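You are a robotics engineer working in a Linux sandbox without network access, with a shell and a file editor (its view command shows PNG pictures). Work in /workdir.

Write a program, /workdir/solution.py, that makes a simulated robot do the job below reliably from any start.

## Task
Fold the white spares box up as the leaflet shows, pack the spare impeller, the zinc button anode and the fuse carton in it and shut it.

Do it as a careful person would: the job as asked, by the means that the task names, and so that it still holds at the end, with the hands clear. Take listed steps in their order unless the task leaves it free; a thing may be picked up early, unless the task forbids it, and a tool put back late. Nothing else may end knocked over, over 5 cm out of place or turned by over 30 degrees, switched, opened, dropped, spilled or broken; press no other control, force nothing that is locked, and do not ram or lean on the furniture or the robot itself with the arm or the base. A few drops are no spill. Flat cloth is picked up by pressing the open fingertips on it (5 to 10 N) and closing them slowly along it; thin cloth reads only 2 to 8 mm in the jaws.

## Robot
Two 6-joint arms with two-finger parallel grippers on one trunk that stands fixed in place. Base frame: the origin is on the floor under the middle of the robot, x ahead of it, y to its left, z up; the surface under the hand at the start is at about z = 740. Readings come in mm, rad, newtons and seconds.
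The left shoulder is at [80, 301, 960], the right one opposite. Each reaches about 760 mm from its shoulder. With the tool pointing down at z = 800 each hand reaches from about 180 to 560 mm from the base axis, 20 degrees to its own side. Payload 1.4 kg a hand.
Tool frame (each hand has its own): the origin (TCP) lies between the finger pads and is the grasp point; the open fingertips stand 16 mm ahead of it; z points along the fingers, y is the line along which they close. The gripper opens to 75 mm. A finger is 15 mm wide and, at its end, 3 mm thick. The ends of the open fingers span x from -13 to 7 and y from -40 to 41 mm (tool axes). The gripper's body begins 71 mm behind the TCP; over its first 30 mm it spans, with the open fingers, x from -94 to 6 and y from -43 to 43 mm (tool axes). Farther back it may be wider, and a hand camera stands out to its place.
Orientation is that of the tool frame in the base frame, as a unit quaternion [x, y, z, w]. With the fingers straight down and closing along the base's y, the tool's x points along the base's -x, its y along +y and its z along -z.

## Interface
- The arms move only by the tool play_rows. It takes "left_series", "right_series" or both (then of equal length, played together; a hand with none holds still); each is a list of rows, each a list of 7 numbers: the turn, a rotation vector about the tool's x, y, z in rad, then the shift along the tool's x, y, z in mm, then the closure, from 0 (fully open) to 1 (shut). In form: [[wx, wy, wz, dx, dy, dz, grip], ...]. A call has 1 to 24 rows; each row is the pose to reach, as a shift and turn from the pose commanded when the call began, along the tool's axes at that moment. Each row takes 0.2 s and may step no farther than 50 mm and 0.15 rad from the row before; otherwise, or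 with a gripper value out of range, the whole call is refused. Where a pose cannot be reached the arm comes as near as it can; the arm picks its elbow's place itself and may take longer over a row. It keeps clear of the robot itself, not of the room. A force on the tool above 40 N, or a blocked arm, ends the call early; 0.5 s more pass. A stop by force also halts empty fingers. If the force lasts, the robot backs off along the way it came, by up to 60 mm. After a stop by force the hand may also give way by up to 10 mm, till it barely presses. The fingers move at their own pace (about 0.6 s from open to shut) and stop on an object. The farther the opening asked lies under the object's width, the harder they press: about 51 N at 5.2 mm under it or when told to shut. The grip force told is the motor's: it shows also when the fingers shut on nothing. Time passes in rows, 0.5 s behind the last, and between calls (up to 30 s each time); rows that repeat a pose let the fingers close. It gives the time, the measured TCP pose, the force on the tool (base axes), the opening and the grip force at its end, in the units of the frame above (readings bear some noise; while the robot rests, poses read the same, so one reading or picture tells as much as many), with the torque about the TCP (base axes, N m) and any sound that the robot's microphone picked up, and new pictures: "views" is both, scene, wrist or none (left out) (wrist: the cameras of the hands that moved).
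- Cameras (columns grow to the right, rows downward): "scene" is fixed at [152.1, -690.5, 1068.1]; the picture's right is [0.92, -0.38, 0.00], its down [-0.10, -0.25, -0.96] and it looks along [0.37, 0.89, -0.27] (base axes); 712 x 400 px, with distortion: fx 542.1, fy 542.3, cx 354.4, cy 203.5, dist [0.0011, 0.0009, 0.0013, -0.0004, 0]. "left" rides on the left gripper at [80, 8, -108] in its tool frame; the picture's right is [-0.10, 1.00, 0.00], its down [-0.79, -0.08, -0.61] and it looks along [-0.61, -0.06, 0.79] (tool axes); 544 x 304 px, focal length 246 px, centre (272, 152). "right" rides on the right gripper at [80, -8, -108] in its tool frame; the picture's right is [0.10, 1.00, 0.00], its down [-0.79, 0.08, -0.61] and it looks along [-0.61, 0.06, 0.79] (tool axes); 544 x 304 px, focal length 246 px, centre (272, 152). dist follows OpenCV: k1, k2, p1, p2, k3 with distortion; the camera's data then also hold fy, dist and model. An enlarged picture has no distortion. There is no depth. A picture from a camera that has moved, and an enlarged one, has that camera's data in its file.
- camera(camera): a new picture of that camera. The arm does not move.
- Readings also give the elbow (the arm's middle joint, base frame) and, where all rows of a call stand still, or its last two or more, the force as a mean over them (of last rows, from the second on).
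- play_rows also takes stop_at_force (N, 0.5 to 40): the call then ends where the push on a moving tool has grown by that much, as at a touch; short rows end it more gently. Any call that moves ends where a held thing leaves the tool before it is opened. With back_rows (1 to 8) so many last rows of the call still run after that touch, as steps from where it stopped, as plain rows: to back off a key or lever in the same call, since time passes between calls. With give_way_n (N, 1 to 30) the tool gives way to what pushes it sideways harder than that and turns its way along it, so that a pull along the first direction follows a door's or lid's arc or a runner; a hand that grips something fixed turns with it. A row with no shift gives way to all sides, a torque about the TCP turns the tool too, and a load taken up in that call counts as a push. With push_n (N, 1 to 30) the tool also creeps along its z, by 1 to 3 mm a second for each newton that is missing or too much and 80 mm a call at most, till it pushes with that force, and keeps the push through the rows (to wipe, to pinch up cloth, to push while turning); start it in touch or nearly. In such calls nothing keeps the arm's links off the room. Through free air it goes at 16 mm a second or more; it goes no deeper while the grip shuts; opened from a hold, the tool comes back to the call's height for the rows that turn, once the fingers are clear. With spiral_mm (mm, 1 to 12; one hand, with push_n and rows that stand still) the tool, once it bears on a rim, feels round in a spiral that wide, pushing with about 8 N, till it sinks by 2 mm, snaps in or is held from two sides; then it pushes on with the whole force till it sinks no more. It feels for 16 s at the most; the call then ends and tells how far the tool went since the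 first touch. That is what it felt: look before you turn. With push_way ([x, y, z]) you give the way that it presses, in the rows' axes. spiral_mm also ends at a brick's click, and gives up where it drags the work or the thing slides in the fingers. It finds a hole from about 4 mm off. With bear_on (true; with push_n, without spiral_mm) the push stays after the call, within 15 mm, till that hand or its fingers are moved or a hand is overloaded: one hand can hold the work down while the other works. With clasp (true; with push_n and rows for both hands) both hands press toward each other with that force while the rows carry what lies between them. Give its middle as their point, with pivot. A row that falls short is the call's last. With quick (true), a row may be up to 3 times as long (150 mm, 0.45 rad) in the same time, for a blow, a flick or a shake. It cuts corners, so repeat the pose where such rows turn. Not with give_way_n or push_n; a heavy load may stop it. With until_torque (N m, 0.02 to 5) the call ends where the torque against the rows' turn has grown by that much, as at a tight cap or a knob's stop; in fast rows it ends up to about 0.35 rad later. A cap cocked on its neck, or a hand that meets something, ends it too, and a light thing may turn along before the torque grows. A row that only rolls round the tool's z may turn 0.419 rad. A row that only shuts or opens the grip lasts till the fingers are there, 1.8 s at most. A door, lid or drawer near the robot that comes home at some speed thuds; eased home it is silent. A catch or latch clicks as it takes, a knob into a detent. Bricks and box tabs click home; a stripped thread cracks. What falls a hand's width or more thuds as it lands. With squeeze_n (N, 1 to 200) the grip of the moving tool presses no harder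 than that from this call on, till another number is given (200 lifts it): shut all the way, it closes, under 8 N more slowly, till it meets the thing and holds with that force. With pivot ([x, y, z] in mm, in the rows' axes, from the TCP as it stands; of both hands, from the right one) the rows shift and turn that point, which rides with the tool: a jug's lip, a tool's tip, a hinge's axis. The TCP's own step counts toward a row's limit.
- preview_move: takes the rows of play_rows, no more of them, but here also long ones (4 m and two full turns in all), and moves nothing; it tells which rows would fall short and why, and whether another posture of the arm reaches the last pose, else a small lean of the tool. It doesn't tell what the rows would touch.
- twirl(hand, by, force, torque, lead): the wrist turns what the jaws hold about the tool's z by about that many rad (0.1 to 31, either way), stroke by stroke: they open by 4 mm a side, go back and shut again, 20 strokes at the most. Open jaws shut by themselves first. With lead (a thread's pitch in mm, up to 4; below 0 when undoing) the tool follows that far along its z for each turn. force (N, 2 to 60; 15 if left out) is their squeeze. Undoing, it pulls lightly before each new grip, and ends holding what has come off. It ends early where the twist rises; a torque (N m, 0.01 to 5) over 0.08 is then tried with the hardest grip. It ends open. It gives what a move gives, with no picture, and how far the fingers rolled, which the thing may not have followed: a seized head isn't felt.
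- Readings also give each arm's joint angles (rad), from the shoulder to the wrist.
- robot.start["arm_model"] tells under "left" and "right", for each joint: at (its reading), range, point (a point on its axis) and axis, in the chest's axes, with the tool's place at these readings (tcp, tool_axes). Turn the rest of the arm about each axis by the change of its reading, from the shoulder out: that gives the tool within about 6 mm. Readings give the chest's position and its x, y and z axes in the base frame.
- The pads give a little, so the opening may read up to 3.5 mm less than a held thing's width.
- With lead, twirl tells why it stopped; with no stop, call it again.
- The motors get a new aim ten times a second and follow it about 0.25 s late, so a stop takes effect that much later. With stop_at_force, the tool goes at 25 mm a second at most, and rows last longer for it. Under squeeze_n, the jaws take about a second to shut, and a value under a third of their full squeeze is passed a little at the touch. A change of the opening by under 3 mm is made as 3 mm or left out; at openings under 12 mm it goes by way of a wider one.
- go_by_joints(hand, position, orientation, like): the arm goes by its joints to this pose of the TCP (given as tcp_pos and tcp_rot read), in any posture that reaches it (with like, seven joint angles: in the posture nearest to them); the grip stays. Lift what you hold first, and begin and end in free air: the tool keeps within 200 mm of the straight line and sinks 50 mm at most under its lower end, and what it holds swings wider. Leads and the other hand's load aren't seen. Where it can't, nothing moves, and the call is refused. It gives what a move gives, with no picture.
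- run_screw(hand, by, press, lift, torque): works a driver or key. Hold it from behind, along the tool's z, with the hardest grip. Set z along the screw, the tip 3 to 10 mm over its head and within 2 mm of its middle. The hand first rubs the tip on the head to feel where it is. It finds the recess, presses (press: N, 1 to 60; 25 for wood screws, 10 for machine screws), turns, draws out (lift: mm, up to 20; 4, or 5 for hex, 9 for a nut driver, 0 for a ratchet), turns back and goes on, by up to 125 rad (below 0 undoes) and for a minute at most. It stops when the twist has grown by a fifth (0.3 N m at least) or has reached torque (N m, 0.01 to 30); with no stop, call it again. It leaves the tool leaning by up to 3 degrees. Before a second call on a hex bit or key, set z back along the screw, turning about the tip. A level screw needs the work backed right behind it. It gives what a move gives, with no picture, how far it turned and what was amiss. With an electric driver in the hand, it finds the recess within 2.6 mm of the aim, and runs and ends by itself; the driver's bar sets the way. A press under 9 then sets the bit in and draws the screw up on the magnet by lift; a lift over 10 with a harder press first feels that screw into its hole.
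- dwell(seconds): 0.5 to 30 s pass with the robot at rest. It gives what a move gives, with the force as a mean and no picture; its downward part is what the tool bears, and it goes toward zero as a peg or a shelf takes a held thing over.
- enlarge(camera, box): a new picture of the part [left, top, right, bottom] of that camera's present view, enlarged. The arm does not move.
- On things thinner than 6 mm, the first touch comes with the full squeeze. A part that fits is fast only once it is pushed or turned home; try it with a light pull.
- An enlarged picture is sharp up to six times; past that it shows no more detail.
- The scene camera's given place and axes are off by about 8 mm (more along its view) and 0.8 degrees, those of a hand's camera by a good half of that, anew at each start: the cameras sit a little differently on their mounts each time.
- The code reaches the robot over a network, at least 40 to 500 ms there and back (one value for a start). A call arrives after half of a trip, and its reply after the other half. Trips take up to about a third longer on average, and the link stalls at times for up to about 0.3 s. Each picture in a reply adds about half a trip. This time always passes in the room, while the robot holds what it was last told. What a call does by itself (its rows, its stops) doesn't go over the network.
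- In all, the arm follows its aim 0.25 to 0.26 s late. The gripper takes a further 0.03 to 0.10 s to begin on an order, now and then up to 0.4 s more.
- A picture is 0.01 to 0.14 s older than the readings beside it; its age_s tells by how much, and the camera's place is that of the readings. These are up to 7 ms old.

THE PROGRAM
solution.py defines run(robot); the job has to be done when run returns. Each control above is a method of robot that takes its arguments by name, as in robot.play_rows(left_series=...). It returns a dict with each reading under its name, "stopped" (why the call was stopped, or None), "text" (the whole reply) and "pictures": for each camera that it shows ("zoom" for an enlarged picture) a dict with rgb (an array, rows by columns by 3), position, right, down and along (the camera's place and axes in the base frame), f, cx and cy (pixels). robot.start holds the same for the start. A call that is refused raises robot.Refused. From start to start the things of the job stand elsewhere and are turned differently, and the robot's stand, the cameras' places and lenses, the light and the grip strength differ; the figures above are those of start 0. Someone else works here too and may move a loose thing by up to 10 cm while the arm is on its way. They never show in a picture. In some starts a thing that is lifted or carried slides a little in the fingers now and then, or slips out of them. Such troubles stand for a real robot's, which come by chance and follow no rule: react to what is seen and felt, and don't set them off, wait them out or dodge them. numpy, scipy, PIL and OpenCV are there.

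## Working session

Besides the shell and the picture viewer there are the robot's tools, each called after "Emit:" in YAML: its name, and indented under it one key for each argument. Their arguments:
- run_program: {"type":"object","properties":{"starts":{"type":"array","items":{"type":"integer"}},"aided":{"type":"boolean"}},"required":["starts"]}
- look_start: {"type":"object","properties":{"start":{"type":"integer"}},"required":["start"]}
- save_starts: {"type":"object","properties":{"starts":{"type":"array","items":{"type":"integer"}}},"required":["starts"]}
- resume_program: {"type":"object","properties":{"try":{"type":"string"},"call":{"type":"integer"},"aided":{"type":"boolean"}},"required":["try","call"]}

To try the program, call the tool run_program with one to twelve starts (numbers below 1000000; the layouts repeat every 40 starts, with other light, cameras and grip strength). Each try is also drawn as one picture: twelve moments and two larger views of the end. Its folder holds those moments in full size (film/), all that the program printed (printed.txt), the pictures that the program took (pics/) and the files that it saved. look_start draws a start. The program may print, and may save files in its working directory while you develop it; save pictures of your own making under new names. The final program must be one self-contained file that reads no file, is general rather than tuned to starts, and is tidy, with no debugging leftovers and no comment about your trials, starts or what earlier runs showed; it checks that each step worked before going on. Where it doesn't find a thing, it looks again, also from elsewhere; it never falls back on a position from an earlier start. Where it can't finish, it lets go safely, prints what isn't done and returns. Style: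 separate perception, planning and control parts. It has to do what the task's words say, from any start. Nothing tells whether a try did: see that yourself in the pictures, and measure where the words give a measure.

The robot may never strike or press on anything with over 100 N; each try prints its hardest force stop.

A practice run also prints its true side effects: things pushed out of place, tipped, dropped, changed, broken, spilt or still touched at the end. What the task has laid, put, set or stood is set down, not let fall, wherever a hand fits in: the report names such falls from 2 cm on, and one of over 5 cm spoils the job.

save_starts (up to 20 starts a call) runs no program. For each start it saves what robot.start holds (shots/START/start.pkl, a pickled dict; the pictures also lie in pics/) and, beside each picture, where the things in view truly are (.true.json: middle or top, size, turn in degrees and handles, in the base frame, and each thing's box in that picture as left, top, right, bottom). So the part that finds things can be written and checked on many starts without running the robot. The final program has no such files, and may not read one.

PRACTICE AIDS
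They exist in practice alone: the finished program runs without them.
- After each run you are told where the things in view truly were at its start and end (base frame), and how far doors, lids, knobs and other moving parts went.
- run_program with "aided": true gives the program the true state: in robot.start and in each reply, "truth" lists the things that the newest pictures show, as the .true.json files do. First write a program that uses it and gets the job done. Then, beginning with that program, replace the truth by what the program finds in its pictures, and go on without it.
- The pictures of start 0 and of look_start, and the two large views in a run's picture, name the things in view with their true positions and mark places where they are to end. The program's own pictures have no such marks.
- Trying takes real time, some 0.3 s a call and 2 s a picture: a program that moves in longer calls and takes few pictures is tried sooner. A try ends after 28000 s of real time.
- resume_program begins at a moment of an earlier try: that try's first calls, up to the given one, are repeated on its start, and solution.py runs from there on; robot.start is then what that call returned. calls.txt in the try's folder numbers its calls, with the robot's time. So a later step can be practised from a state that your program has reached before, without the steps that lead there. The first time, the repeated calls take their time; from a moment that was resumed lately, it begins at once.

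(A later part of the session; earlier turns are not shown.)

```bash
cd /workdir && cat src/e_planc.py; cat src/f_control.py
```

```text
# ----- The order of the steps, and where the box has to lie for them ----------

# holder: the arguments of hold_floor, or None for a grip on the front wall; plan(box, earlier tries) gives a script.
Step = collections.namedtuple("Step", "what site holder plan ranges")


def procedure(box):
    """The leaflet's steps; each is done when the creases' angles are within these ranges."""
    front, lid, signs = box.front_hand, box.lid_hand, (box.far, -box.far)
    steps = [Step("raise the sides", "tray", (lid, 35, 35, 22), lambda box, again, s=s: raise_side(box, s, 4 + again),
                  {"side" + ends(s): (35, 120), "front ear" + ends(s): (-40, BENT_EAR)}) for s in signs]
    steps += [Step("raise the sides", "tray", (lid, 55, 41, 22), lambda box, again, s=s: press_side(box, s),
                   {"side" + ends(s): (81, 120)}) for s in signs]
    steps += [Step(f"fold the {end} ears in", "tray", (holder, 115, 35, 18),
                   lambda box, again, end=end, s=s: fold_ear(box, end, s, 34 + 8 * again), {f"{end} ear{ends(s)}": (70, 120)})
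              for end, holder in (("front", lid), ("back", front)) for s in signs]
    steps += [Step("raise the front wall", "tray", (lid, 58, 41, 22), lambda box, again: raise_front(box, 4 + again / 2), {"front": (25, 120)}),
              Step("lock the inner wall", "tray", (lid, 58, 41, 22), lambda box, again: roll_over(box), {"top": (80, 100), "inner": (80, 100)}),
              Step("raise the back wall and the lid", "lid", None, lambda box, again: raise_lid(box), {"back": (24, 100)})]
    steps += [Step("fold the wings", "wing" + ends(s), None, lambda box, again, s=s: fold_wing(box, s), {"wing" + ends(s): (80, 120)})
              for s in signs[::-1]]
    return steps + [Step("fold the flap", "flap", None, lambda box, again: fold_flap(box), {"flap": (55, 120)})]


def holding(box, holder):
    return hold_front(box) if holder is None else hold_floor(box, *holder)


def pose_room(box, model, T, width):
    """The room (mm) that a working pose leaves to the arm's limits, the robot's beam and the leaflet."""
    room = box.clearances(model.hand, T, width, {})
    return min(4 * (np.degrees(model.joints_for(T)[1]) - 1.5), room["beam"], room["leaflet"])


class Site:
    """Rates the places of the box for a group of scripts, by the room (mm) that the tightest pose leaves."""

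    AMPLE = 24.0

    def __init__(self, box, models):
        self.box, self.models, self.poses, self.body = box, models, [], np.zeros((0, 3))

    def add(self, rehearsal, script):
        back = inverse(rehearsal.place)
        for hand, T, width in script.poses():
            if not self.poses or np.max(gap(back @ T, self.poses[-1][1])) > 8:
                self.poses.append((hand, back @ T, width))
        self.body = np.vstack([self.body, *box_hulls(np.eye(4), rehearsal.angles)])

    def rate(self, place, to_beat=-np.inf):
        box = self.box
        floor = carry(place, [(*corner, 0) for corner in PANELS["floor"][3]])
        worst = min(self.AMPLE, 0.5 * (box.table.inset(floor).min() + 45), leaflet_distance(box.leaflet, carry(place, self.body)).min())
        for k, (hand, T, width) in enumerate(self.poses):
            if worst <= to_beat:
                self.poses.insert(0, self.poses.pop(max(k - 1, 0)))
                break
            worst = min(worst, pose_room(box, self.models[hand], place @ T, width))
        return worst

    def choose(self, near):
        """Settle on the best place; of equally good ones, on the nearest to this one."""
        side, square = np.sign(near[0, 0]), 90 - 90 * np.sign(near[0, 0])
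        grid = [on_table(x, -side * y, square + yaw) for x in range(330, 471, 14) for y in range(-80, 181, 20) for yaw in range(-24, 25, 6)]
        self.place, self.score = near, -np.inf

        def consider(places):
            for place in places:
                score = self.rate(place, self.score + 0.3)
                if score > self.score + 0.3:
                    self.place, self.score = place, score

        consider(sorted(grid, key=lambda place: np.dot(gap(place, near), (1, 3))))
        for step in (8, 4, 4, 2):
            consider([on_table(*(np.r_[self.place[:2, 3], yaw_of(self.place)] + step * np.array(move) * (1, 1, 0.4)))
                      for move in itertools.product((0, -1, 1), repeat=3)])
        return self.place

    def will_do(self, place, earlier_tries):
        return self.rate(place) > min(self.score - 3, 6) - 1.5 * earlier_tries

    def allows(self, script):
        """Whether a script has room enough where the box lies now."""
        return all(pose_room(self.box, self.models[hand], T, width) > min(self.score - 8, 2) for hand, T, width in script.poses())

    def footprint(self):
        """The points near the table that the box and the hands take up."""
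        points = np.vstack([self.body, *(carry(T, np.vstack(hand_points(width))[::5]) for _, T, width in self.poses)])
        return carry(self.place, points[points[:, 2] < 40])


def plan_sites(box, models):
    """Rehearse the whole job and find a place for each group of steps."""
    rehearsal = copy.copy(box)
    rehearsal.angles, sites = dict(box.angles), collections.defaultdict(lambda: Site(box, models))

    def rehearse(site, script):
        sites[site].add(rehearsal, script)
        rehearsal.angles.update(script.result)

    for step in procedure(box):
        rehearse(step.site, holding(rehearsal, step.holder))
        rehearse(step.site, step.plan(rehearsal, 0))
        if "inner" in step.ranges:
            rehearse(step.site, press_wall_top(rehearsal))
    for plan in (stop_in_front, crease_lid, straddle_lid, leave_stop, tuck_flap, onto_lid):
        rehearse("shut", plan(rehearsal))
    place = box.place
    for site in sites.values():
        place = site.choose(place)
    return dict(sites)


def pitched(azimuth, pitch):
    """A tool pointing down, with its camera toward the azimuth and its top leant that way."""
    return turn(Z, azimuth) @ turn(Y, pitch) @ axes(-Z, X)


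def slack(box, model, T, width, other=None, touching=()):
    """The least room that a pose near the table leaves, beyond the margins."""
    room = np.degrees(model.joints_for(T)[1])
    if room < 2:
        return 4 * (room - 2) - 20
    panels = {name: (P, 0.0) for name, P in panel_poses(box.place, box.angles).items() if name not in touching}
    found = box.clearances(model.hand, T, width, panels, other)
    return min(4 * (room - 2), *(c + 8 * (name in panels or name == "spares") for name, c in found.items() if name != "table"))


def drag(box, models, target, force=12.0):
    """Scripts in which both hands press on flat card and slide it toward the target (if they can), and where it should get to."""
    spots = {box.front_hand: (("front", 103), ("inner", 160), ("floor", 45), ("floor", -10)),
             box.lid_hand: (("lid", -205), ("back", -103), ("floor", -45), ("lid", -250))}
    flat = [name for name, P in panel_poses(box.place, box.angles).items() if P[2, 2] > 0.998]
    travel = np.linalg.norm(carry(target, BLANK_RIM[0]) - carry(box.place, BLANK_RIM[0]), axis=1).max()

    def press(hand, part, others):
        """The hand's poses along the way, if there are any."""
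        options = itertools.product(range(4), (0, -55, 55), (0, 15, 28, 40), (0, 45, -45, 90, -90))
        for k, u, pitch, azimuth in sorted(options, key=lambda o: np.abs(o) @ (20, 0.2, 0.5, 0.1)):
            panel, v = spots[hand][k]
            point = carry(inverse(box.place), box.spot(u, v, CARD))
            points = np.array([carry(blend(box.place, target, s), point) for s in np.linspace(0, part, 4 + int(part * travel / 6))])
            rot = pitched(azimuth_of(arm_base(hand) - points.mean(0)) + azimuth, pitch)
            way = [placed(rot, (6 * (pitch > 0), 0, 16), p) for p in points]
            if panel in flat and box.table.inset(points).min() > 15 and all(
                    slack(box, models[hand], way[i], 0, others and (others[i], 0), flat) > 0 for i in (0, -1, len(way) // 2)):
                return way
        return None

    for part in min(1.15, 230 / travel) * np.array([1, 0.6, 0.3]):
        first = press(box.front_hand, part, None)
        second = first and press(box.lid_hand, part, first)
        if second:
            scripts = Script(box.front_hand), Script(box.lid_hand), Script(box.lid_hand)
            for script, way in zip(scripts, (first, second)):
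                script.reach(shifted(way[0], 12 * Z), SHUT, 15)
            for script, aims, step, insist in (
                    (scripts[1], lambda way: [way[0], Aim(way[0], -force * Z)], 5, None),
                    (scripts[1], lambda way: [Aim(B, force * (0.35 * unit(B[:3, 3] - A[:3, 3] + 1e-3 * Z) - Z)) for A, B in zip(way, way[1:])], 9, SIDEWAYS),
                    (scripts[2], lambda way: [Aim(way[-1], -force * Z)] * 2 + [way[-1], shifted(way[-1], 25 * Z)], 8, None)):
                script.move(aims(second), step, aims(first), insist=insist)
            return scripts, blend(box.place, target, 0.87 * part)
    return (), box.place


# ----- Carrying the spares ------------------------------------------------------

HOVER = 65.0
Transfer = collections.namedtuple("Transfer", "name hand take put origin place")


def grasp_pose(at, azimuth, pitch):
    """The fingers on either side of a spare that stands at this point, just clear of what it stands on."""
    T = placed(pitched(azimuth, pitch), (-3, 0, 8), at + 12 * Z)
    return shifted(T, (at[2] + 1 - carry(T, FINGER)[:, 2].min()) * Z)


def before_taking(T):
    return backed(T, HOVER)


def before_putting(T):
    return shifted(T, HOVER * Z)


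def plan_transfer(box, models, name, place, target, along=None, hands=HANDS):
    """The easiest way to carry a spare to a point, with the hand's camera along a given line if need be; or None."""
    found = []
    for hand, pitch in itertools.product(hands, (0, 10, 20, 30, 41, 50, -12, -20, -28)):
        def easiest(at, azimuths, width, above):
            rated = []
            for azimuth, cost in azimuths:
                T = grasp_pose(at, azimuth, pitch)
                room = min(slack(box, models[hand], A, width, touching=["floor"]) for A in (T, above(T)))
                if room > 0:
                    rated.append((cost - 2.5 * min(room, 6) - 0.5 * min(room, 24), azimuth))
            return min(rated, default=None)

        def any_way(at):
            return [(azimuth_of(arm_base(hand) - at) + a, 0.1 * abs(a)) for a in (0, 25, -25, 50, -50, 75, -75, 100, -100)]

        def lined_up(yaw, skews):
            return [(yaw + flip + a, abs(a)) for flip in (0, 180) for a in skews]

        at = place[:3, 3]
        take = easiest(at, lined_up(yaw_of(place), (0, 12, -12, 24, -24)) if name == "carton" else any_way(at), OPENING, before_taking)
        put = take and easiest(target, any_way(target) if along is None else
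                               lined_up(azimuth_of(along), [0] if name == "carton" else (0, 20, -20)), SPARES[name].width + 10, before_putting)
        if put:
            found.append((max(0.5 * pitch, -2 * pitch) + take[0] + put[0], Transfer(name, hand, grasp_pose(at, take[1], pitch), grasp_pose(target, put[1], pitch),
                                                                   place, pose(turn(Z, put[1]), target))))
    return min(found, key=lambda f: f[0])[1] if found else None


def sight_line(camera, point):
    """The level direction from a camera to a point of the table, how steeply it looks down (tangent),
    and how well it can judge the distance: 0 at a grazing angle, 1 from above."""
    ray = point - camera[:3, 3]
    slope = -ray[2] / np.linalg.norm(ray[:2])
    return unit(ray * SIDEWAYS), slope, np.clip(3 * (slope - 0.35), 0, 1)


def followed(transfer, place, camera):
    """The transfer for a spare that is seen a little off the place that it was planned for, or None if that is too far."""
    shift, twist = place[:3, 3] - transfer.origin[:3, 3], wrap(2 * (yaw_of(place) - yaw_of(transfer.origin))) / 2
    ahead, _, trust = sight_line(camera, place[:3, 3])
    if np.linalg.norm(shift) > 25 - 10 * trust or abs(twist) > 20 - 10 * trust:
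        return None
    motion = shifted(about(transfer.origin[:3, 3], turn(Z, trust * twist)), shift - (1 - trust) * (shift @ ahead) * ahead)
    return transfer._replace(take=motion @ transfer.take, origin=motion @ transfer.origin)


def along_sight(camera, point, rise):
    """The shift of a point seen from this camera, if what it lies on turns out to be higher by so much."""
    ahead, slope, trust = sight_line(camera, point)
    return rise * (Z - trust * ahead / slope)


def free_spots(box, bench, name, place, taken):
    """Bare points of the table, out of the way of the taken points and in easy reach, the handiest first."""
    radius, bare = SPARES[name].radius, (bench.share("table") > 0.5) | on_blank(carry(inverse(bench.blank), bench.points), 12)
    for other, at in {**box.spares, name: place}.items():
        bare |= spare_distance(other, at, bench.points.reshape(-1, 3)).reshape(bare.shape) < 25
    bare = cv2.blur(bare.astype(np.float32), (2 * int(radius / bench.CELL) + 3,) * 2) > 0.85
    points = bench.points[::4, ::4][bare[::4, ::4]]
    points = points[(box.table.inset(points) > radius + 10) & (leaflet_distance(box.leaflet, points) > radius + 25)]
    room = cdist(points[:, :2], taken[:, :2]).min(1) - radius - 25
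    for at in box.spares.values():
        room = np.minimum(room, np.linalg.norm(points - at[:3, 3], axis=1) - radius - 85)
    reach = np.min([np.linalg.norm(points - arm_base(hand) * (1, 1, 0) - TABLE * Z, axis=1) for hand in HANDS], 0)
    cost = (np.maximum(np.abs(reach - 380) - 80, 0) + 0.2 * np.linalg.norm(points - place[:3, 3], axis=1)
            - np.minimum(room, 40) - np.minimum(box.table.inset(points) - radius, 50))
    return points[room > 0][np.argsort(cost[room > 0])]


# =============================================================================
# Control
# =============================================================================

DRAG = np.radians([0.2, 0.45, 0.35, 0.3, 0.3, 0.3])  # how far friction leaves each joint behind
FIRM = 30.0  # N, as the motors read it


class Arms:
    """Moves the hands to true poses, and keeps track of what the motors were told."""

    def __init__(self, robot):
        self.robot, self.reply = robot, robot.start
        self.model = {h: ArmModel(h, robot.start) for h in HANDS}
        self.told = {h: self.joints(h) for h in HANDS}
        self.wanted = {h: self.joints(h) for h in HANDS}
        self.push = {h: NO_PUSH for h in HANDS}
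        self.grip = {h: closure(self.width(h)) for h in HANDS}
        self.trim = {h: np.zeros(6) for h in HANDS}
        self.lead = {h: np.zeros(6) for h in HANDS}
        self.scene_pose, self.clicks, self.adrift, self.carried = None, 0, set(), None

    def joints(self, hand):
        return joints_read(hand, self.reply)

    def width(self, hand):
        return self.reply[hand + "_grip_width"]

    def at(self, hand):
        """The true pose of the tool."""
        return self.model[hand].tool(self.joints(hand))

    def goal(self, hand):
        """The true pose that the tool is to have."""
        return self.model[hand].tool(self.wanted[hand])

    def hands(self):
        return {hand: (self.at(hand), self.width(hand)) for hand in HANDS}

    def felt(self, hand):
        """The force that the fingertip exerts, from how far the soft joints have given way."""
        give = self.told[hand] - self.trim[hand] - self.joints(hand)
        spring = tip_jacobian(hand, self.joints(hand)).T / STIFFNESS[:, None]
        return np.linalg.lstsq(spring / DRAG[:, None], give / DRAG, rcond=None)[0]

    def orders(self, hand, rows):
        """Rows of [joints, push, closure, motor angles, lead], allowing for the joints' give and friction."""
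        lead, before = self.lead[hand], self.wanted[hand]
        out = [(before, self.push[hand], self.grip[hand], self.told[hand], lead)]
        for q, push, grip in rows:
            lead, before = np.clip(lead + 4 * (q - before), -DRAG, DRAG), q
            give = tip_jacobian(hand, q).T @ push / STIFFNESS if push.any() else 0.0
            out.append((q, push, grip, np.clip(q + self.trim[hand] + lead + give, JOINT_LOW + 0.004, JOINT_HIGH - 0.004), lead))
        return out

    def in_steps(self, series):
        """The orders for the hands, with rows put in wherever a step would be too long."""
        length = max(map(len, series.values()))
        orders = {h: self.orders(h, rows + rows[-1:] * (length - len(rows))) for h, rows in series.items()}
        out = {h: [] for h in orders}
        for i in range(length):
            for count in range(1, 200):
                parts = {h: [[a + (b - a) * k / count for a, b in zip(*rows[i:i + 2])] for k in range(count + 1)]
                         for h, rows in orders.items()}
                poses = [[forward(h, row[3]) for row in part] for h, part in parts.items()]
                if all(d < 40 and a < 7 for way in poses for d, a in map(gap, way, way[1:])):
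                    break
            for hand, part in parts.items():
                out[hand] += [(*row[:2], orders[hand][i + 1][2], *row[3:]) for row in part[1:]]
        return out

    def send(self, orders, options):
        """Play the rows of one call; returns how many of them were played."""
        arguments = {}
        for hand, rows in orders.items():
            back = inverse(forward(hand, self.told[hand]))
            steps = [(back @ forward(hand, row[3]), row[2]) for row in rows]
            arguments[hand + "_series"] = [[*map(float, spin_of(D[:3, :3])), *map(float, D[:3, 3]), float(grip)] for D, grip in steps]
        self.reply = self.robot.play_rows(**arguments, **options)
        text = self.reply["text"]
        self.clicks += sum(line.count("click") for line in text.split("\n") if line.startswith("heard"))
        short = {hand: (float(far), np.degrees(float(angle))) for hand, far, angle in
                 re.findall(r"(\w+) hand out of reach.*?short by ([\d.]+) mm and ([\d.]+) rad", text)}
        done = min([len(rows), *map(int, re.findall(r"(?:stopped in |\()row (\d+)", text))])
        for hand, rows in orders.items():
            told = ([self.told[hand]] + [row[3] for row in rows])[max(done - 1, 0)]
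            self.wanted[hand], self.push[hand], self.grip[hand], self.told[hand], self.lead[hand] = rows[max(done - 1, 0)]
            if hand in short:
                step = np.array(gap(forward(hand, told), forward(hand, self.told[hand])))
                missing = min(1.0, np.dot(short[hand], (1, 4)) / (step @ (1, 4) + 1e-6)) * (self.told[hand] - told)
                self.told[hand], self.wanted[hand] = self.told[hand] - missing, self.wanted[hand] - missing
                self.adrift.add(hand)
        if any(far > 8 or angle > 4 for far, angle in short.values()) and not self.reply["stopped"]:
            raise Hitch(f"the {' and '.join(short)} arm cannot get there")
        return done

    def take_up(self, hand):
        """Go on from where the hand has truly got to."""
        self.told[hand] = self.wanted[hand] = self.joints(hand)
        self.push[hand], self.lead[hand] = NO_PUSH, np.zeros(6)
        self.adrift.add(hand)

    def anchor(self, hand):
        """Name the pose of a hand in free air afresh, after the robot has changed it by itself."""
        T = forward(hand, self.told[hand])
        try:
            self.reply = self.robot.go_by_joints(hand=hand, position=T[:3, 3].tolist(), like=list(self.reply[hand + "_joint angles"]),
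                                                 orientation=Rotation.from_matrix(T[:3, :3]).as_quat().tolist())
            self.adrift.discard(hand)
        except self.robot.Refused:
            pass

    def play(self, series, **options):
        """Play {hand: [(joints, push, closure)]}."""
        orders = self.in_steps(series)
        length = len(next(iter(orders.values())))
        size = -(-length // -(-length // 24))
        done = self.send({h: rows[:size] for h, rows in orders.items()}, options)
        if self.reply["stopped"]:
            self.after_stop(self.reply["stopped"], series)
            done = min(done, length - 1)
        if done < length:
            self.play({h: [row[:3] for row in rows[done:]] for h, rows in orders.items()}, **options)

    def after_stop(self, reason, moving):
        """A stop slackens both arms. If it was harmless, let the hand that holds the work press again, if need be less."""
        holders = {h: (self.wanted[h], self.push[h] * (0.85 if f"({h} hand)" in reason else 1), self.grip[h])
                   for h in HANDS if h not in moving and self.push[h].any()}
        for hand in HANDS:
            self.take_up(hand)
        let_card_go = "left the tool" in reason and not self.carried
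        if not let_card_go and not any(f"({h} hand)" in reason and -push[2] > 11 for h, (_, push, _) in holders.items()):
            raise Hitch(reason)
        for hand, hold in holders.items():
            self.press_again(hand, *hold)

    def press_again(self, hand, q, push, grip):
        try:
            self.play({hand: [(q, s * push, grip) for s in (0, 0.3, 0.6, 0.85, 1, 1)]})
        except Hitch:
            if np.linalg.norm(push) < 14:
                raise
            self.press_again(hand, q, 0.85 * push, grip)

    def line(self, hand, aims, step):
        """Rows along straight lines through the aims (plain poses mean no push)."""
        here, push, grip, rows = self.goal(hand), self.push[hand], self.grip[hand], []
        for aim in map(as_aim, aims):
            grip = grip if aim.grip is None else aim.grip
            distance, angle = gap(here, aim.T)
            change = np.linalg.norm(aim.push - push)
            count = int(max(1, np.ceil(distance / step + change / 3), np.ceil(angle / min(6.0, 2 + step / 2) + change / 3)))
            for s in np.arange(1, count + 1) / count:
                rows.append((self.model[hand].joints_for(blend(here, aim.T, s))[0], push + s * (aim.push - push), grip))
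            here, push = aim.T, aim.push
        return rows

    def move(self, ways, step=30.0, **options):
        self.play({h: self.line(h, w, step) for h, w in ways.items()}, **options)

    def swing(self, hand, route, grip, still=3):
        """Go through a list of joint angles, straight in the joints, and come to rest."""
        self.play({hand: [(q, NO_PUSH, grip) for q in route + route[-1:] * still]})
        if hand in self.adrift:
            self.anchor(hand)

    def ease(self, hand):
        """Lessen a lasting push, if it reads near the force at which the robot stops."""
        over = np.linalg.norm(self.reply[hand + "_wrist_force"]) - FIRM
        if over > 1 and self.push[hand].any():
            self.play({hand: [(self.wanted[hand], self.push[hand] * max(0.5, 1 - over / FIRM), self.grip[hand])] * 2})

    def wait(self, seconds):
        self.reply = self.robot.dwell(seconds=seconds)

    def settle(self, *hands, within=1.0, tries=3):
        """Trim the orders until the tools in free air truly are where they should be; a straight arm does not answer to that."""
        for _ in range(tries):
            off = [h for h in hands if gap(self.at(h), self.goal(h))[0] > within and not stretched(self.wanted[h])]
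            if not off:
                return
            for hand in off:
                self.trim[hand] = np.clip(self.trim[hand] + 0.9 * (self.wanted[hand] - self.joints(hand)), -0.03, 0.03)
            self.play({h: [(self.wanted[h], self.push[h], self.grip[h])] * 2 for h in off})

    def catch_up(self, hands, along):
        """Push harder along these axes while the work holds the hands back."""
        for _ in range(4):
            lags = {hand: (self.goal(hand) - self.at(hand))[:3, 3] * along for hand in hands}
            if max(map(np.linalg.norm, lags.values())) < 2.5:
                return
            self.move({hand: [Aim(self.goal(hand), self.push[hand] + np.clip(0.2 * lag, -2, 2))] * 3 for hand, lag in lags.items()})

    def picture(self, camera):
        """A new picture, with the robot itself masked."""
        picture = Picture(self.robot.camera(camera=camera)["pictures"][camera], camera)
        if camera != "scene":
            picture.joints = solve_arm(camera, picture.pose @ inverse(self.model[camera].mount))[0]
        self.situate(picture)
        picture.hidden = picture.covered(robot_hulls(self.hands(), camera), 4)
        return picture

    def situate(self, picture):
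        """Give a picture the true pose of its camera, as well as that is known now."""
        if picture.camera == "scene":
            picture.pose = picture.pose if self.scene_pose is None else self.scene_pose
        else:
            model = self.model[picture.camera]
            picture.pose = model.tool(picture.joints) @ model.camera_mount()
```

```bash
cd /workdir && tail -40 runs/090_start189/log.txt | cut -c1-300; ls runs/090_start189; cat dev/mock2.py; cat dev/h.py
```

```text
  PRINT While drawing back: the right arm cannot get there
  look 172 l1 (285,-216,-54.8) mis 0.80 d0.8  [1s] err(-0.2,-0.4,0.1) 
  calibrate left 175-189 (287,-216,-54.9) true (294,-216,-54.8) misfit 0.77 tips True
  calibrate right 200-217 (286,-216,-54.8) true (294,-216,-54.8) misfit 0.75 tips True
  spares 230 r
  spares 232 r
  spares 234 r
  spares 236 r
  spares 238 r
  spares 240 l impeller(301,36,0.0) err[-0.7  0.4]
  spares 242 r
  spares 244 r
  spares 246 l impeller(298,36,0.0) err[-3.2 -0.1]
  spares 248 l anode(564,-13,0.0) err[0.4 0.5]
   TEXT 250 right OOR: row 4 (row 4: meets the robot's body; short by 24.0 mm and 0.122 rad)
  PRINT A try failed, as the right arm cannot get there
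  look 257 l1 (285,-216,-54.8) mis 0.86 d0.8  [2s] err(-0.1,-0.9,0.1) 
  calibrate left 262-275 (287,-216,-54.9) true (294,-216,-54.8) misfit 0.72 tips True
  calibrate right 286-302 (285,-216,-54.9) true (294,-216,-54.8) misfit 0.75 tips True
  spares 315 r
  spares 317 r
  spares 319 r
  spares 321 r
  spares 323 r
  spares 325 l impeller(300,36,0.0) err[-1.1  0.3]
  spares 327 r
  spares 329 r
  spares 331 l impeller(298,34,0.0) err[-3.1 -1.7]
  spares 333 l anode(564,-14,0.0) err[ 1.  -0.2]
   TEXT 335 right OOR: row 4 (row 4: meets the robot's body; short by 26.0 mm and 0.122 rad)
  PRINT A try failed, as the right arm cannot get there
  PRINT FAILED look over the table 335 Trouble('all tries have failed')
FAILED look over the table Traceback (most recent call last):
  File "solution.py", line 2879, in run
    log(f"STAGE {k} {what} call {r.calls} clock {job.arms.reply['clock']:.0f} {time.strftime('%H:%M:%S')}"); job.persist(action,TRIES)
                                                                                                             ~~~~~~~~~~~^^^^^^^^^^^^^^
  File "solution.py", line 2478, in persist
    raise Trouble("all tries have failed")
sol.Trouble: all tries have failed

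calls.txt
film
film.png
log.txt
look0085.pkl.gz
look0172.pkl.gz
look0257.pkl.gz
pics
printed.txt
sent.pkl
solution.py
spare0058.pkl.gz
spare0060.pkl.gz
spare0062.pkl.gz
spare0064.pkl.gz
spare0066.pkl.gz
spare0068.pkl.gz
spare0070.pkl.gz
spare0072.pkl.gz
spare0074.pkl.gz
spare0076.pkl.gz
spare0144.pkl.gz
spare0146.pkl.gz
spare0148.pkl.gz
spare0150.pkl.gz
spare0152.pkl.gz
spare0154.pkl.gz
spare0156.pkl.gz
spare0158.pkl.gz
spare0160.pkl.gz
spare0162.pkl.gz
spare0230.pkl.gz
spare0232.pkl.gz
spare0234.pkl.gz
spare0236.pkl.gz
spare0238.pkl.gz
spare0240.pkl.gz
spare0242.pkl.gz
spare0244.pkl.gz
spare0246.pkl.gz
spare0248.pkl.gz
spare0315.pkl.gz
spare0317.pkl.gz
spare0319.pkl.gz
spare0321.pkl.gz
spare0323.pkl.gz
spare0325.pkl.gz
spare0327.pkl.gz
spare0329.pkl.gz
spare0331.pkl.gz
spare0333.pkl.gz
"""kinematic dry run with true perception: python3 dev/mock2.py LAYOUT..."""
import sys,pickle,os,json,time,numpy as np
os.makedirs('/tmp/mock',exist_ok=True); os.chdir('/tmp/mock'); sys.path.insert(0,'/workdir/dev')
from lib import *
from lib import _G
L=pickle.load(open('/workdir/layouts.pkl','rb'))
REAL=pickle.load(open('/workdir/real.pkl','rb')) if os.path.exists('/workdir/real.pkl') else {}
class Refused(Exception): pass
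class M:
    Refused=Refused
    def __init__(m,st): m.start=st; m.r=dict(st); m.aim={h:forward(h,joints_read(h,st)) for h in HANDS}; m.calls=0; m.w=None
    def put(m,h,T):
        q,room=solve_arm(h,T); sg=SIDE[h]; m.aim[h]=T
        m.r[h+'_joint angles']=[-sg*q[0],q[1],0,q[2],q[3],np.pi/2+sg*q[4],-sg*q[5]]; return room,q
    def play_rows(m,**k):
        m.r=dict(m.r,stopped=None,text=''); m.calls+=1
        for h in HANDS:
            rows=k.get(h+'_series')
            if rows:
                A=m.aim[h]; prev=A; assert len(rows)<=24
                for r in rows:
                    T=A@pose(spin(r[:3]),r[3:6]); d,a=gap(prev,T); prev=T
                    assert d<50 and a<8.59
                    m.put(h,T)
                m.r[h+'_grip_width']=75*(1-rows[-1][6])
        return m.r
    def dwell(m,seconds): return m.r
FULL=os.environ.get('FULL'); NOTE={}; CUR=['']
def note(k,v):
    k=CUR[0]+':'+k
    if v<NOTE.get(k,1e9): NOTE[k]=round(v)
_play=Arms.play
def play(a,series,**o):
    j=J[0]
    for h,rows in series.items():
        g=opposite(h)
        for i,(q,push,grip) in enumerate(rows):
            if i%3 and i<len(rows)-1: continue
            oth=a.model[g].tool(series[g][min(i,len(series[g])-1)][0]) if g in series else a.goal(g)
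            c=j.clearances(h,a.model[h].tool(q),75*(1-grip),{},(oth,a.width(g))); c.pop('table'); c.pop('spares',0)
            c['joint']=np.degrees(min((q-JOINT_LOW).min(),(JOINT_HIGH-q).min()))
            for k,v in c.items():
                if v<(-8 if k=='arm' else -2): note(k,v)
    _play(a,series,**o)
Arms.play=play; Arms.settle=lambda *a,**k:None
J=[None]
class MJ(Job):
    def survey(j,again):
        j.calibration=Calibration(j.models); d=L[j.s]; j.arms.play({h:[(PARK[h],NO_PUSH,OPEN)] for h in HANDS}); j.set_place(d['B'])
        if j.s in REAL: j.leaflet,j.table,j.spares=REAL[j.s][0],Table(*REAL[j.s][1]),dict(REAL[j.s][2])
        else:
            j.leaflet=d['L']; j.table=Table(*d['o'][:3]); T=things(j.s)
            for k,n in {'spare impeller':'impeller','zinc button anode':'anode','fuse carton':'carton'}.items(): j.spares[n]=on_table(*T[k]['centre'][:2],T[k].get('yaw',0))
        j.bench=Bench(j.place); j.bench.votes['all']+=5; j.bench.votes['table']+=5
        j.sites=plan_sites(j,j.models)
    def calibrate(j,*a): pass
    def look(j,hands,subject=(),doubt=1):
        h=hands[0]; j.otherwise={}
        if opposite(h) not in j.busy: j.park(opposite(h))
        q=j.box_view(j.models[h],j.arms.hands(),subject,[]) if FULL else j.plain_view(j.models[h],j.place[:3,3],320,j.arms.hands()[opposite(h)])
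        if q is None: note('noview',0)
        else: j.travel(h,q)
        j.seen=True
    def photograph(j,c): return type('P',(),{'pose':j.arms.at(c)@j.models[c].mount})()
    def feel_table(j,h,T): j.arms.move({h:[T]}); return 0.0
    def holds_spare(j): return True
    def see_spares(j,p,*x): return list(j.spares)
    def check_grip(j,*a): pass
    def box_picture(j,h): return None
    def travel(j,h,q,grip=None):
        Job.travel(j,h,q,grip)
        if j.tight<-3: note('route',j.tight)
    def perform(j,s):
        s.strokes=[k._replace(reads=None) for k in s.strokes]; Job.perform(j,s); j.arms.clicks+=1
    def set_aside(j,name,taken):
        a=j.spares[name]; Job.set_aside(j,name,taken); j.moves.append(f"{name[0]}{a[:2,3].round().astype(int)}>{j.spares[name][:2,3].round().astype(int)}".replace(' ',','))
_G['locate_box']=lambda *a:type('F',(),{'misfit':lambda s:9})()
for s in map(int,sys.argv[1:]):
    if L[s]['L'] is None and s not in REAL: print(s,'no leaflet'); continue
    r=M(start(s)); j=MJ(Arms(r)); j.s=s; j.moves=[]; J[0]=j; NOTE.clear(); t=time.time(); res='ok'
    try:
        for k,(what,act) in enumerate(j.stages()): CUR[0]=str(k); j.persist(act)
    except Trouble as e: res=f'TROUBLE {what}: {e}'
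    except KeyError as e: res='nodata'
    print(s,res,f"{time.time()-t:.0f}s c{r.calls}",' '.join(f"{n[0]}{x.place[0,3]:.0f},{x.place[1,3]:.0f}={x.score:.0f}" for n,x in j.sites.items() if n=='tray' or x.score<8),*j.moves,NOTE,flush=True)


# ---------------- development harness ----------------
import pickle, os, sys, time, types, traceback, gzip
np.set_printoptions(precision=1, suppress=True, linewidth=220)
MID = None; TRIES = 2; RESUME = None; UNTIL = None; TRUST = False
_LOG = open('log.txt', 'w')
def log(*a): print(*a, file=_LOG, flush=True)
_m = types.ModuleType('sol'); sys.modules['sol'] = _m
def _export():
    for k, v in list(globals().items()):
        if isinstance(v, type) and not v.__module__.startswith(('scipy', 'numpy')): v.__module__ = 'sol'; setattr(_m, k, v)
CENTRES={'':('floor',(0,0)),'right back ear':('back ear+',(123,102.6)),'left back ear':('back ear-',(-123,102.6)),'right lid wing':('wing+',(112.3,204.6)),'left lid wing':('wing-',(-112.3,204.6)),'back wall':('back',(0,103.2)),'right side':('side+',(123.1,0)),'left side':('side-',(-123.1,0)),'lid':('lid',(0,201.3)),'inner wall':('inner',(0,-162.5)),'wall top':('top',(0,-133.1)),'front wall':('front',(0,-103.2)),'lid flap':('flap',(0,294.7)),'right front ear':('front ear+',(123,-102.5)),'left front ear':('front ear-',(-123,-102.5))}
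ITEMS={'spare impeller':'impeller','zinc button anode':'anode','fuse carton':'carton'}
def short(k): return k.replace(' ear','E').replace('front','f').replace('back','b').replace('side','s').replace('wing','w').replace('inner','in')
class Truth:
    def __init__(s): s.B=None; s.ang=dict.fromkeys(CREASES,0.0); s.W=np.eye(4); s.items={}; s.fresh=set(); s.tilt=0
    def update(s,L):
        T={t['name'].replace('white spares box','').strip():t for t in L}
        for k,n in ITEMS.items():
            if k in T: s.items[n]=(T[k]['centre'],T[k].get('yaw',0),T[k].get('tilt',0))
        if '' in T:
            s.tilt=T[''].get('tilt',0)
            s.B=on_table(*T['']['centre'][:2],T['']['yaw'])
        fresh={CENTRES[k][0] for k,t in T.items() if 'now' in t and k in CENTRES}
        for k,t in T.items():
            if 'now' in t and k in CENTRES: s.ang[CENTRES[k][0]]=t['now']
        s.fresh|=fresh
        seen=[(CENTRES[k],t['centre']) for k,t in T.items() if k in CENTRES]
        if len(seen)>2 and s.B is not None:
            free=[n for n in('back','lid','side+','side-','front','top') if n not in fresh]
            x0=np.r_[s.B[:2,3],yaw_of(s.B),[s.ang[n] for n in free]]
            def f(x):
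                P=panel_poses(on_table(*x[:3]),{**s.ang,**dict(zip(free,x[3:]))})
                return np.r_[np.concatenate([carry(P[n],[*c,1.5])-q for (n,c),q in seen]),0.05*(x-x0)]
            s.B=on_table(*least_squares(f,x0).x[:3])
class Counted:
    def __init__(s,robot,calls=0): s.inner=robot; s.calls=calls; s.start=robot.start; s.Refused=robot.Refused; s.truth=Truth()
    def __getattr__(s,n):
        f=getattr(s.inner,n)
        def g(**k):
            s.calls+=1; r=f(**k)
            if n=='camera' and r.get('truth'): s.truth.update(r['truth'])
            for l in r.get('text','').split('\n'):
                if l and not re.match(r' *(clock|left_|right_|chest|left joints|right joints|stops so far)',l) and n not in('camera','enlarge'): log('   TEXT',s.calls,l.replace('hand out of reach, approached as far as the arm can','OOR').replace('the arm would meet','meets').replace('(the readings are from after the stop); the commanded pose is now the measured one','')[:170])
            return r
        return g
def pl(T): return f"({T[0,3]:.0f},{T[1,3]:.0f},{yaw_of(T):.1f})"
def angs(a,keys=None): return ' '.join(f"{short(k)}={v:.0f}" for k,v in a.items() if (abs(v)>2.5 if keys is None else k in keys))
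def wrap_method(cls,name):
    def deco(f):
        old=getattr(cls,name); setattr(cls,name,lambda self,*a,**k:f(old,self,*a,**k)); return f
    return deco
LOOKS=[]
_locate_box=locate_box
def locate_box(pictures,place,angles,before,loose):
    st=_locate_box(pictures,place,angles,before,loose); LOOKS.append((list(pictures),place,dict(angles),dict(before),st)); return st
@wrap_method(Job,'set_down')
def _sd(old,j,T,place):
    if LOOKS and len(LOOKS[-1][0])==1: f=LOOKS[-1][4]; log('  glance',j.arms.robot.calls,f"mis {f.misfit():.2f}",np.array(gap(f.shape.place,j.place)))
    old(j,T,place)
def slim(p):
    q=copy.copy(p); q.classes=None; return q
@wrap_method(Worker,'look')
def _look(old,j,hands,subject=(),doubt=1.0):
    r=j.arms.robot; t=r.truth; t.fresh=set(); LOOKS.clear(); t0=time.process_time()
    try: old(j,hands,subject,doubt)
    finally:
        if LOOKS:
            pics,place,angles,bef,fit=LOOKS[-1]; st=fit.shape; s=f"  look {r.calls} {hands[0][0]}{len(pics)} {pl(st.place)} mis {fit.misfit():.2f} d{Doubt(st,subject,j.loose(),pics).left().max():.1f} {angs(st.angles,subject)} [{time.process_time()-t0:.0f}s]"
            if t.B is not None:
                D=inverse(t.W@t.B)@st.place; s+=f" err({D[0,3]:.1f},{D[1,3]:.1f},{yaw_of(D):.1f}) "+' '.join(f"{short(k)}:{st.angles[k]:.0f}/{t.ang[k]:.0f}" for k in CREASES if k in t.fresh and(abs(st.angles[k]-t.ang[k])>3.5 or k in subject))+(f' tilt{t.tilt}' if t.tilt else '')
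            log(s)
            with gzip.open(f'look{r.calls:04d}.pkl.gz','wb',compresslevel=1) as f: pickle.dump(dict(pics=[slim(p) for p in pics],pal=j.palettes,place=place,angles=angles,before=bef,state=(st.place,st.angles),B=None if t.B is None else t.W@t.B,ang=dict(t.ang),fresh=set(t.fresh)),f)
    if TRUST and t.B is not None: j.set_place(t.W@t.B); j.angles.update({k:t.ang[k] for k in t.fresh})
@wrap_method(Worker,'travel')
def _travel(old,j,hand,q,grip=None):
    old(j,hand,q,grip)
    if j.tight<-1: log('   tight route',hand,round(j.tight),j.arms.robot.calls)
@wrap_method(Worker,'see_spares')
def _see(old,j,p,*x):
    f=old(j,p,*x); t=j.arms.robot.truth
    with gzip.open(f'spare{j.arms.robot.calls:04d}.pkl.gz','wb',compresslevel=1) as g: pickle.dump(dict(pic=slim(p),pal=j.palettes,place=j.place,angles=dict(j.angles),packed=set(j.packed),found=f,spares=dict(j.spares),true={n:(carry(t.W,v[0]),v[1],v[2]) for n,v in t.items.items()}),g)
    log('  spares',j.arms.robot.calls,p.camera[0],*[f"{n}{pl(j.spares[n])}"+(f" err{(j.spares[n][:3,3]-carry(t.W,t.items[n][0]))[:2]}" if n in t.items else '') for n in f]); return f
@wrap_method(Worker,'perform')
def _perform(old,j,script):
    c=j.arms.robot.calls
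    try: old(j,script)
    finally: log('  script',getattr(script,'name',''),f"{c}-{j.arms.robot.calls}",f"w{j.arms.width(script.hand):.1f}")
_sinit=Script.__init__
def _named(self,*a,**k): _sinit(self,*a,**k); self.name=sys._getframe(1).f_code.co_name
Script.__init__=_named
_print=print
def print(*a,**k):
    _print(*a,**k)
    if not k: _print('  PRINT',*a,file=_LOG,flush=True)
@wrap_method(Arms,'ease')
def _ease(old,a,h):
    f=np.array(a.reply[h+'_wrist_force']); old(a,h); log('   hold reads',f,'->',np.array(a.reply[h+'_wrist_force']),'push',a.push[h])
@wrap_method(Job,'grasp')
def _grasp(old,j,name,plan):
    tr=old(j,name,plan); log('  grasp',name,j.arms.robot.calls,tr and (tr.hand,pl(tr.take),round(np.degrees(np.arccos(-tr.take[2,2]))),'->',pl(tr.put),round(j.arms.width(tr.hand),1))); return tr
@wrap_method(Job,'calibrate')
def _cal(old,j,hand,count):
    c=j.arms.robot.calls; p=old(j,hand,count); t=j.arms.robot.truth
    if t.B is not None: t.W=j.place@inverse(t.B)
    log('  calibrate',hand,f"{c}-{j.arms.robot.calls}",pl(j.place),'true',t.B is not None and pl(t.B),'misfit',round(j.calibration.solve(1),2),'tips',j.calibration.fingertips.get(hand) is not None); return p
SENT=[]; PEEK=[]; SPLIT=[0]
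def peek(a,tag=''):
    r=a.robot; t=r.truth; t.fresh=set()
    for c in PEEK[0]: r.camera(camera=c)
    log('    peek',r.calls,tag,pl(t.W@t.B),' '.join(f"{short(k)}={t.ang[k]:.1f}" for k in PEEK[1] if k in t.fresh),f'tilt{t.tilt}' if t.tilt else '',*[f"{h[0]}:d{(a.at(h)-a.goal(h))[:3,3].round().astype(int)} r{np.degrees(spin_of((inverse(a.goal(h))@a.at(h))[:3,:3])).round().astype(int)} f{a.felt(h).round().astype(int)} w{a.width(h):.1f} g{a.reply[h+'_gripper_force']:.0f}" for h in PEEK[2]])
@wrap_method(Arms,'move')
def _move(old,a,ways,*x,**k):
    if PEEK and SPLIT[0] and len(ways)==1:
        (h,w),=ways.items()
        for i in range(0,len(w),SPLIT[0]): old(a,{h:w[i:i+SPLIT[0]]},*x,**k); peek(a)
        return
    old(a,ways,*x,**k)
    if PEEK: peek(a)
@wrap_method(Arms,'send')
def _send(old,a,orders,o):
    try: return old(a,orders,o)
    finally: SENT.append((a.robot.calls,{h:(a.at(h),a.goal(h),a.felt(h),a.width(h),a.push[h],np.array(a.reply[h+'_wrist_force'])) for h in HANDS},list(orders)))
def checkpoint(j,k):
    r=j.arms.robot; reply=j.arms.reply; j.arms.robot=None; j.arms.reply={k:v for k,v in reply.items() if k not in('pictures','truth')}
    try:
        with gzip.open(f'stage{k:02d}.pkl.gz','wb',compresslevel=1) as f: pickle.dump((j,r.calls,r.truth),f)
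    finally: j.arms.robot=r; j.arms.reply=reply
def run(robot):
    _export(); first=0
    if RESUME:
        opts=[(f,pickle.load(gzip.open(f))) for f in ['/workdir/runs/%s/stage%02d.pkl.gz'%x for x in RESUME]]
        name,(job,calls,truth)=min(opts,key=lambda o:abs(o[1][0].arms.reply['clock']-robot.start['clock'])+100*np.abs(np.array(o[1][0].arms.reply['left_joint angles'])-robot.start['left_joint angles']).sum())
        log('resumed',name); job.__dict__.setdefault('packed',set())
        pass; job.arms.robot=Counted(robot,calls); job.arms.robot.truth=truth; job.arms.reply=robot.start; job.__dict__.setdefault('locked',()); job.arms.__dict__.setdefault('carried',None); first=int(name.split('stage')[1][:2])+1
        for pal in job.palettes.values():
            if not hasattr(pal,'patch'): pal.patch=job.place[:3,3]+[(x,y,0) for x in range(-60,451,12) for y in range(-400,401,12)]
        if isinstance(job.site,tuple): job.site=job.site[0]
        if MID:
            for h in HANDS: job.arms.take_up(h); job.arms.grip[h]=closure(job.arms.width(h)); job.arms.anchor(h)
            job.held,job.busy,job.seen=None,set(),False; MID(job)
        keep=job.angles; job.angles=dict.fromkeys(CREASES,0.0); job.sites=plan_sites(job,job.models); job.angles=keep
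        log('  sites',' | '.join(f"{n} {pl(s.place)}={s.score:.0f}" for n,s in job.sites.items()))
    else: job=Job(Arms(Counted(robot)))
    r=job.arms.robot; what='start'
    try:
        for k,(what,action) in enumerate(job.stages()):
            if k<first: continue
            if UNTIL is not None and k>UNTIL: break
            log(f"STAGE {k} {what} call {r.calls} clock {job.arms.reply['clock']:.0f} {time.strftime('%H:%M:%S')}"); job.persist(action,TRIES)
            if k==0: log('  leaflet',pl(job.leaflet),'table',yaw_of(job.table.place),job.table.low,job.table.high,' | '.join(f"{n} {pl(s.place)}={s.score:.0f}" for n,s in job.sites.items()))
            checkpoint(job,k); log('  saved',k,r.calls)
        else: print('ALL DONE',r.calls); log('ALL DONE',angs(job.angles),'TRUE',angs(r.truth.ang))
        if UNTIL is None: job.withdraw()
    except Exception as e:
        print('FAILED',what,r.calls,repr(e)[:200]); log('FAILED',what,traceback.format_exc()[-900:])
    pickle.dump(SENT,open('sent.pkl','wb'))
@wrap_method(Job,'feel_table')
def _feel(old,j,h,T):
    r=old(j,h,T); log('   felt table',j.arms.robot.calls,(j.arms.at(h)-T)[:3,3],j.arms.felt(h)); return r
```

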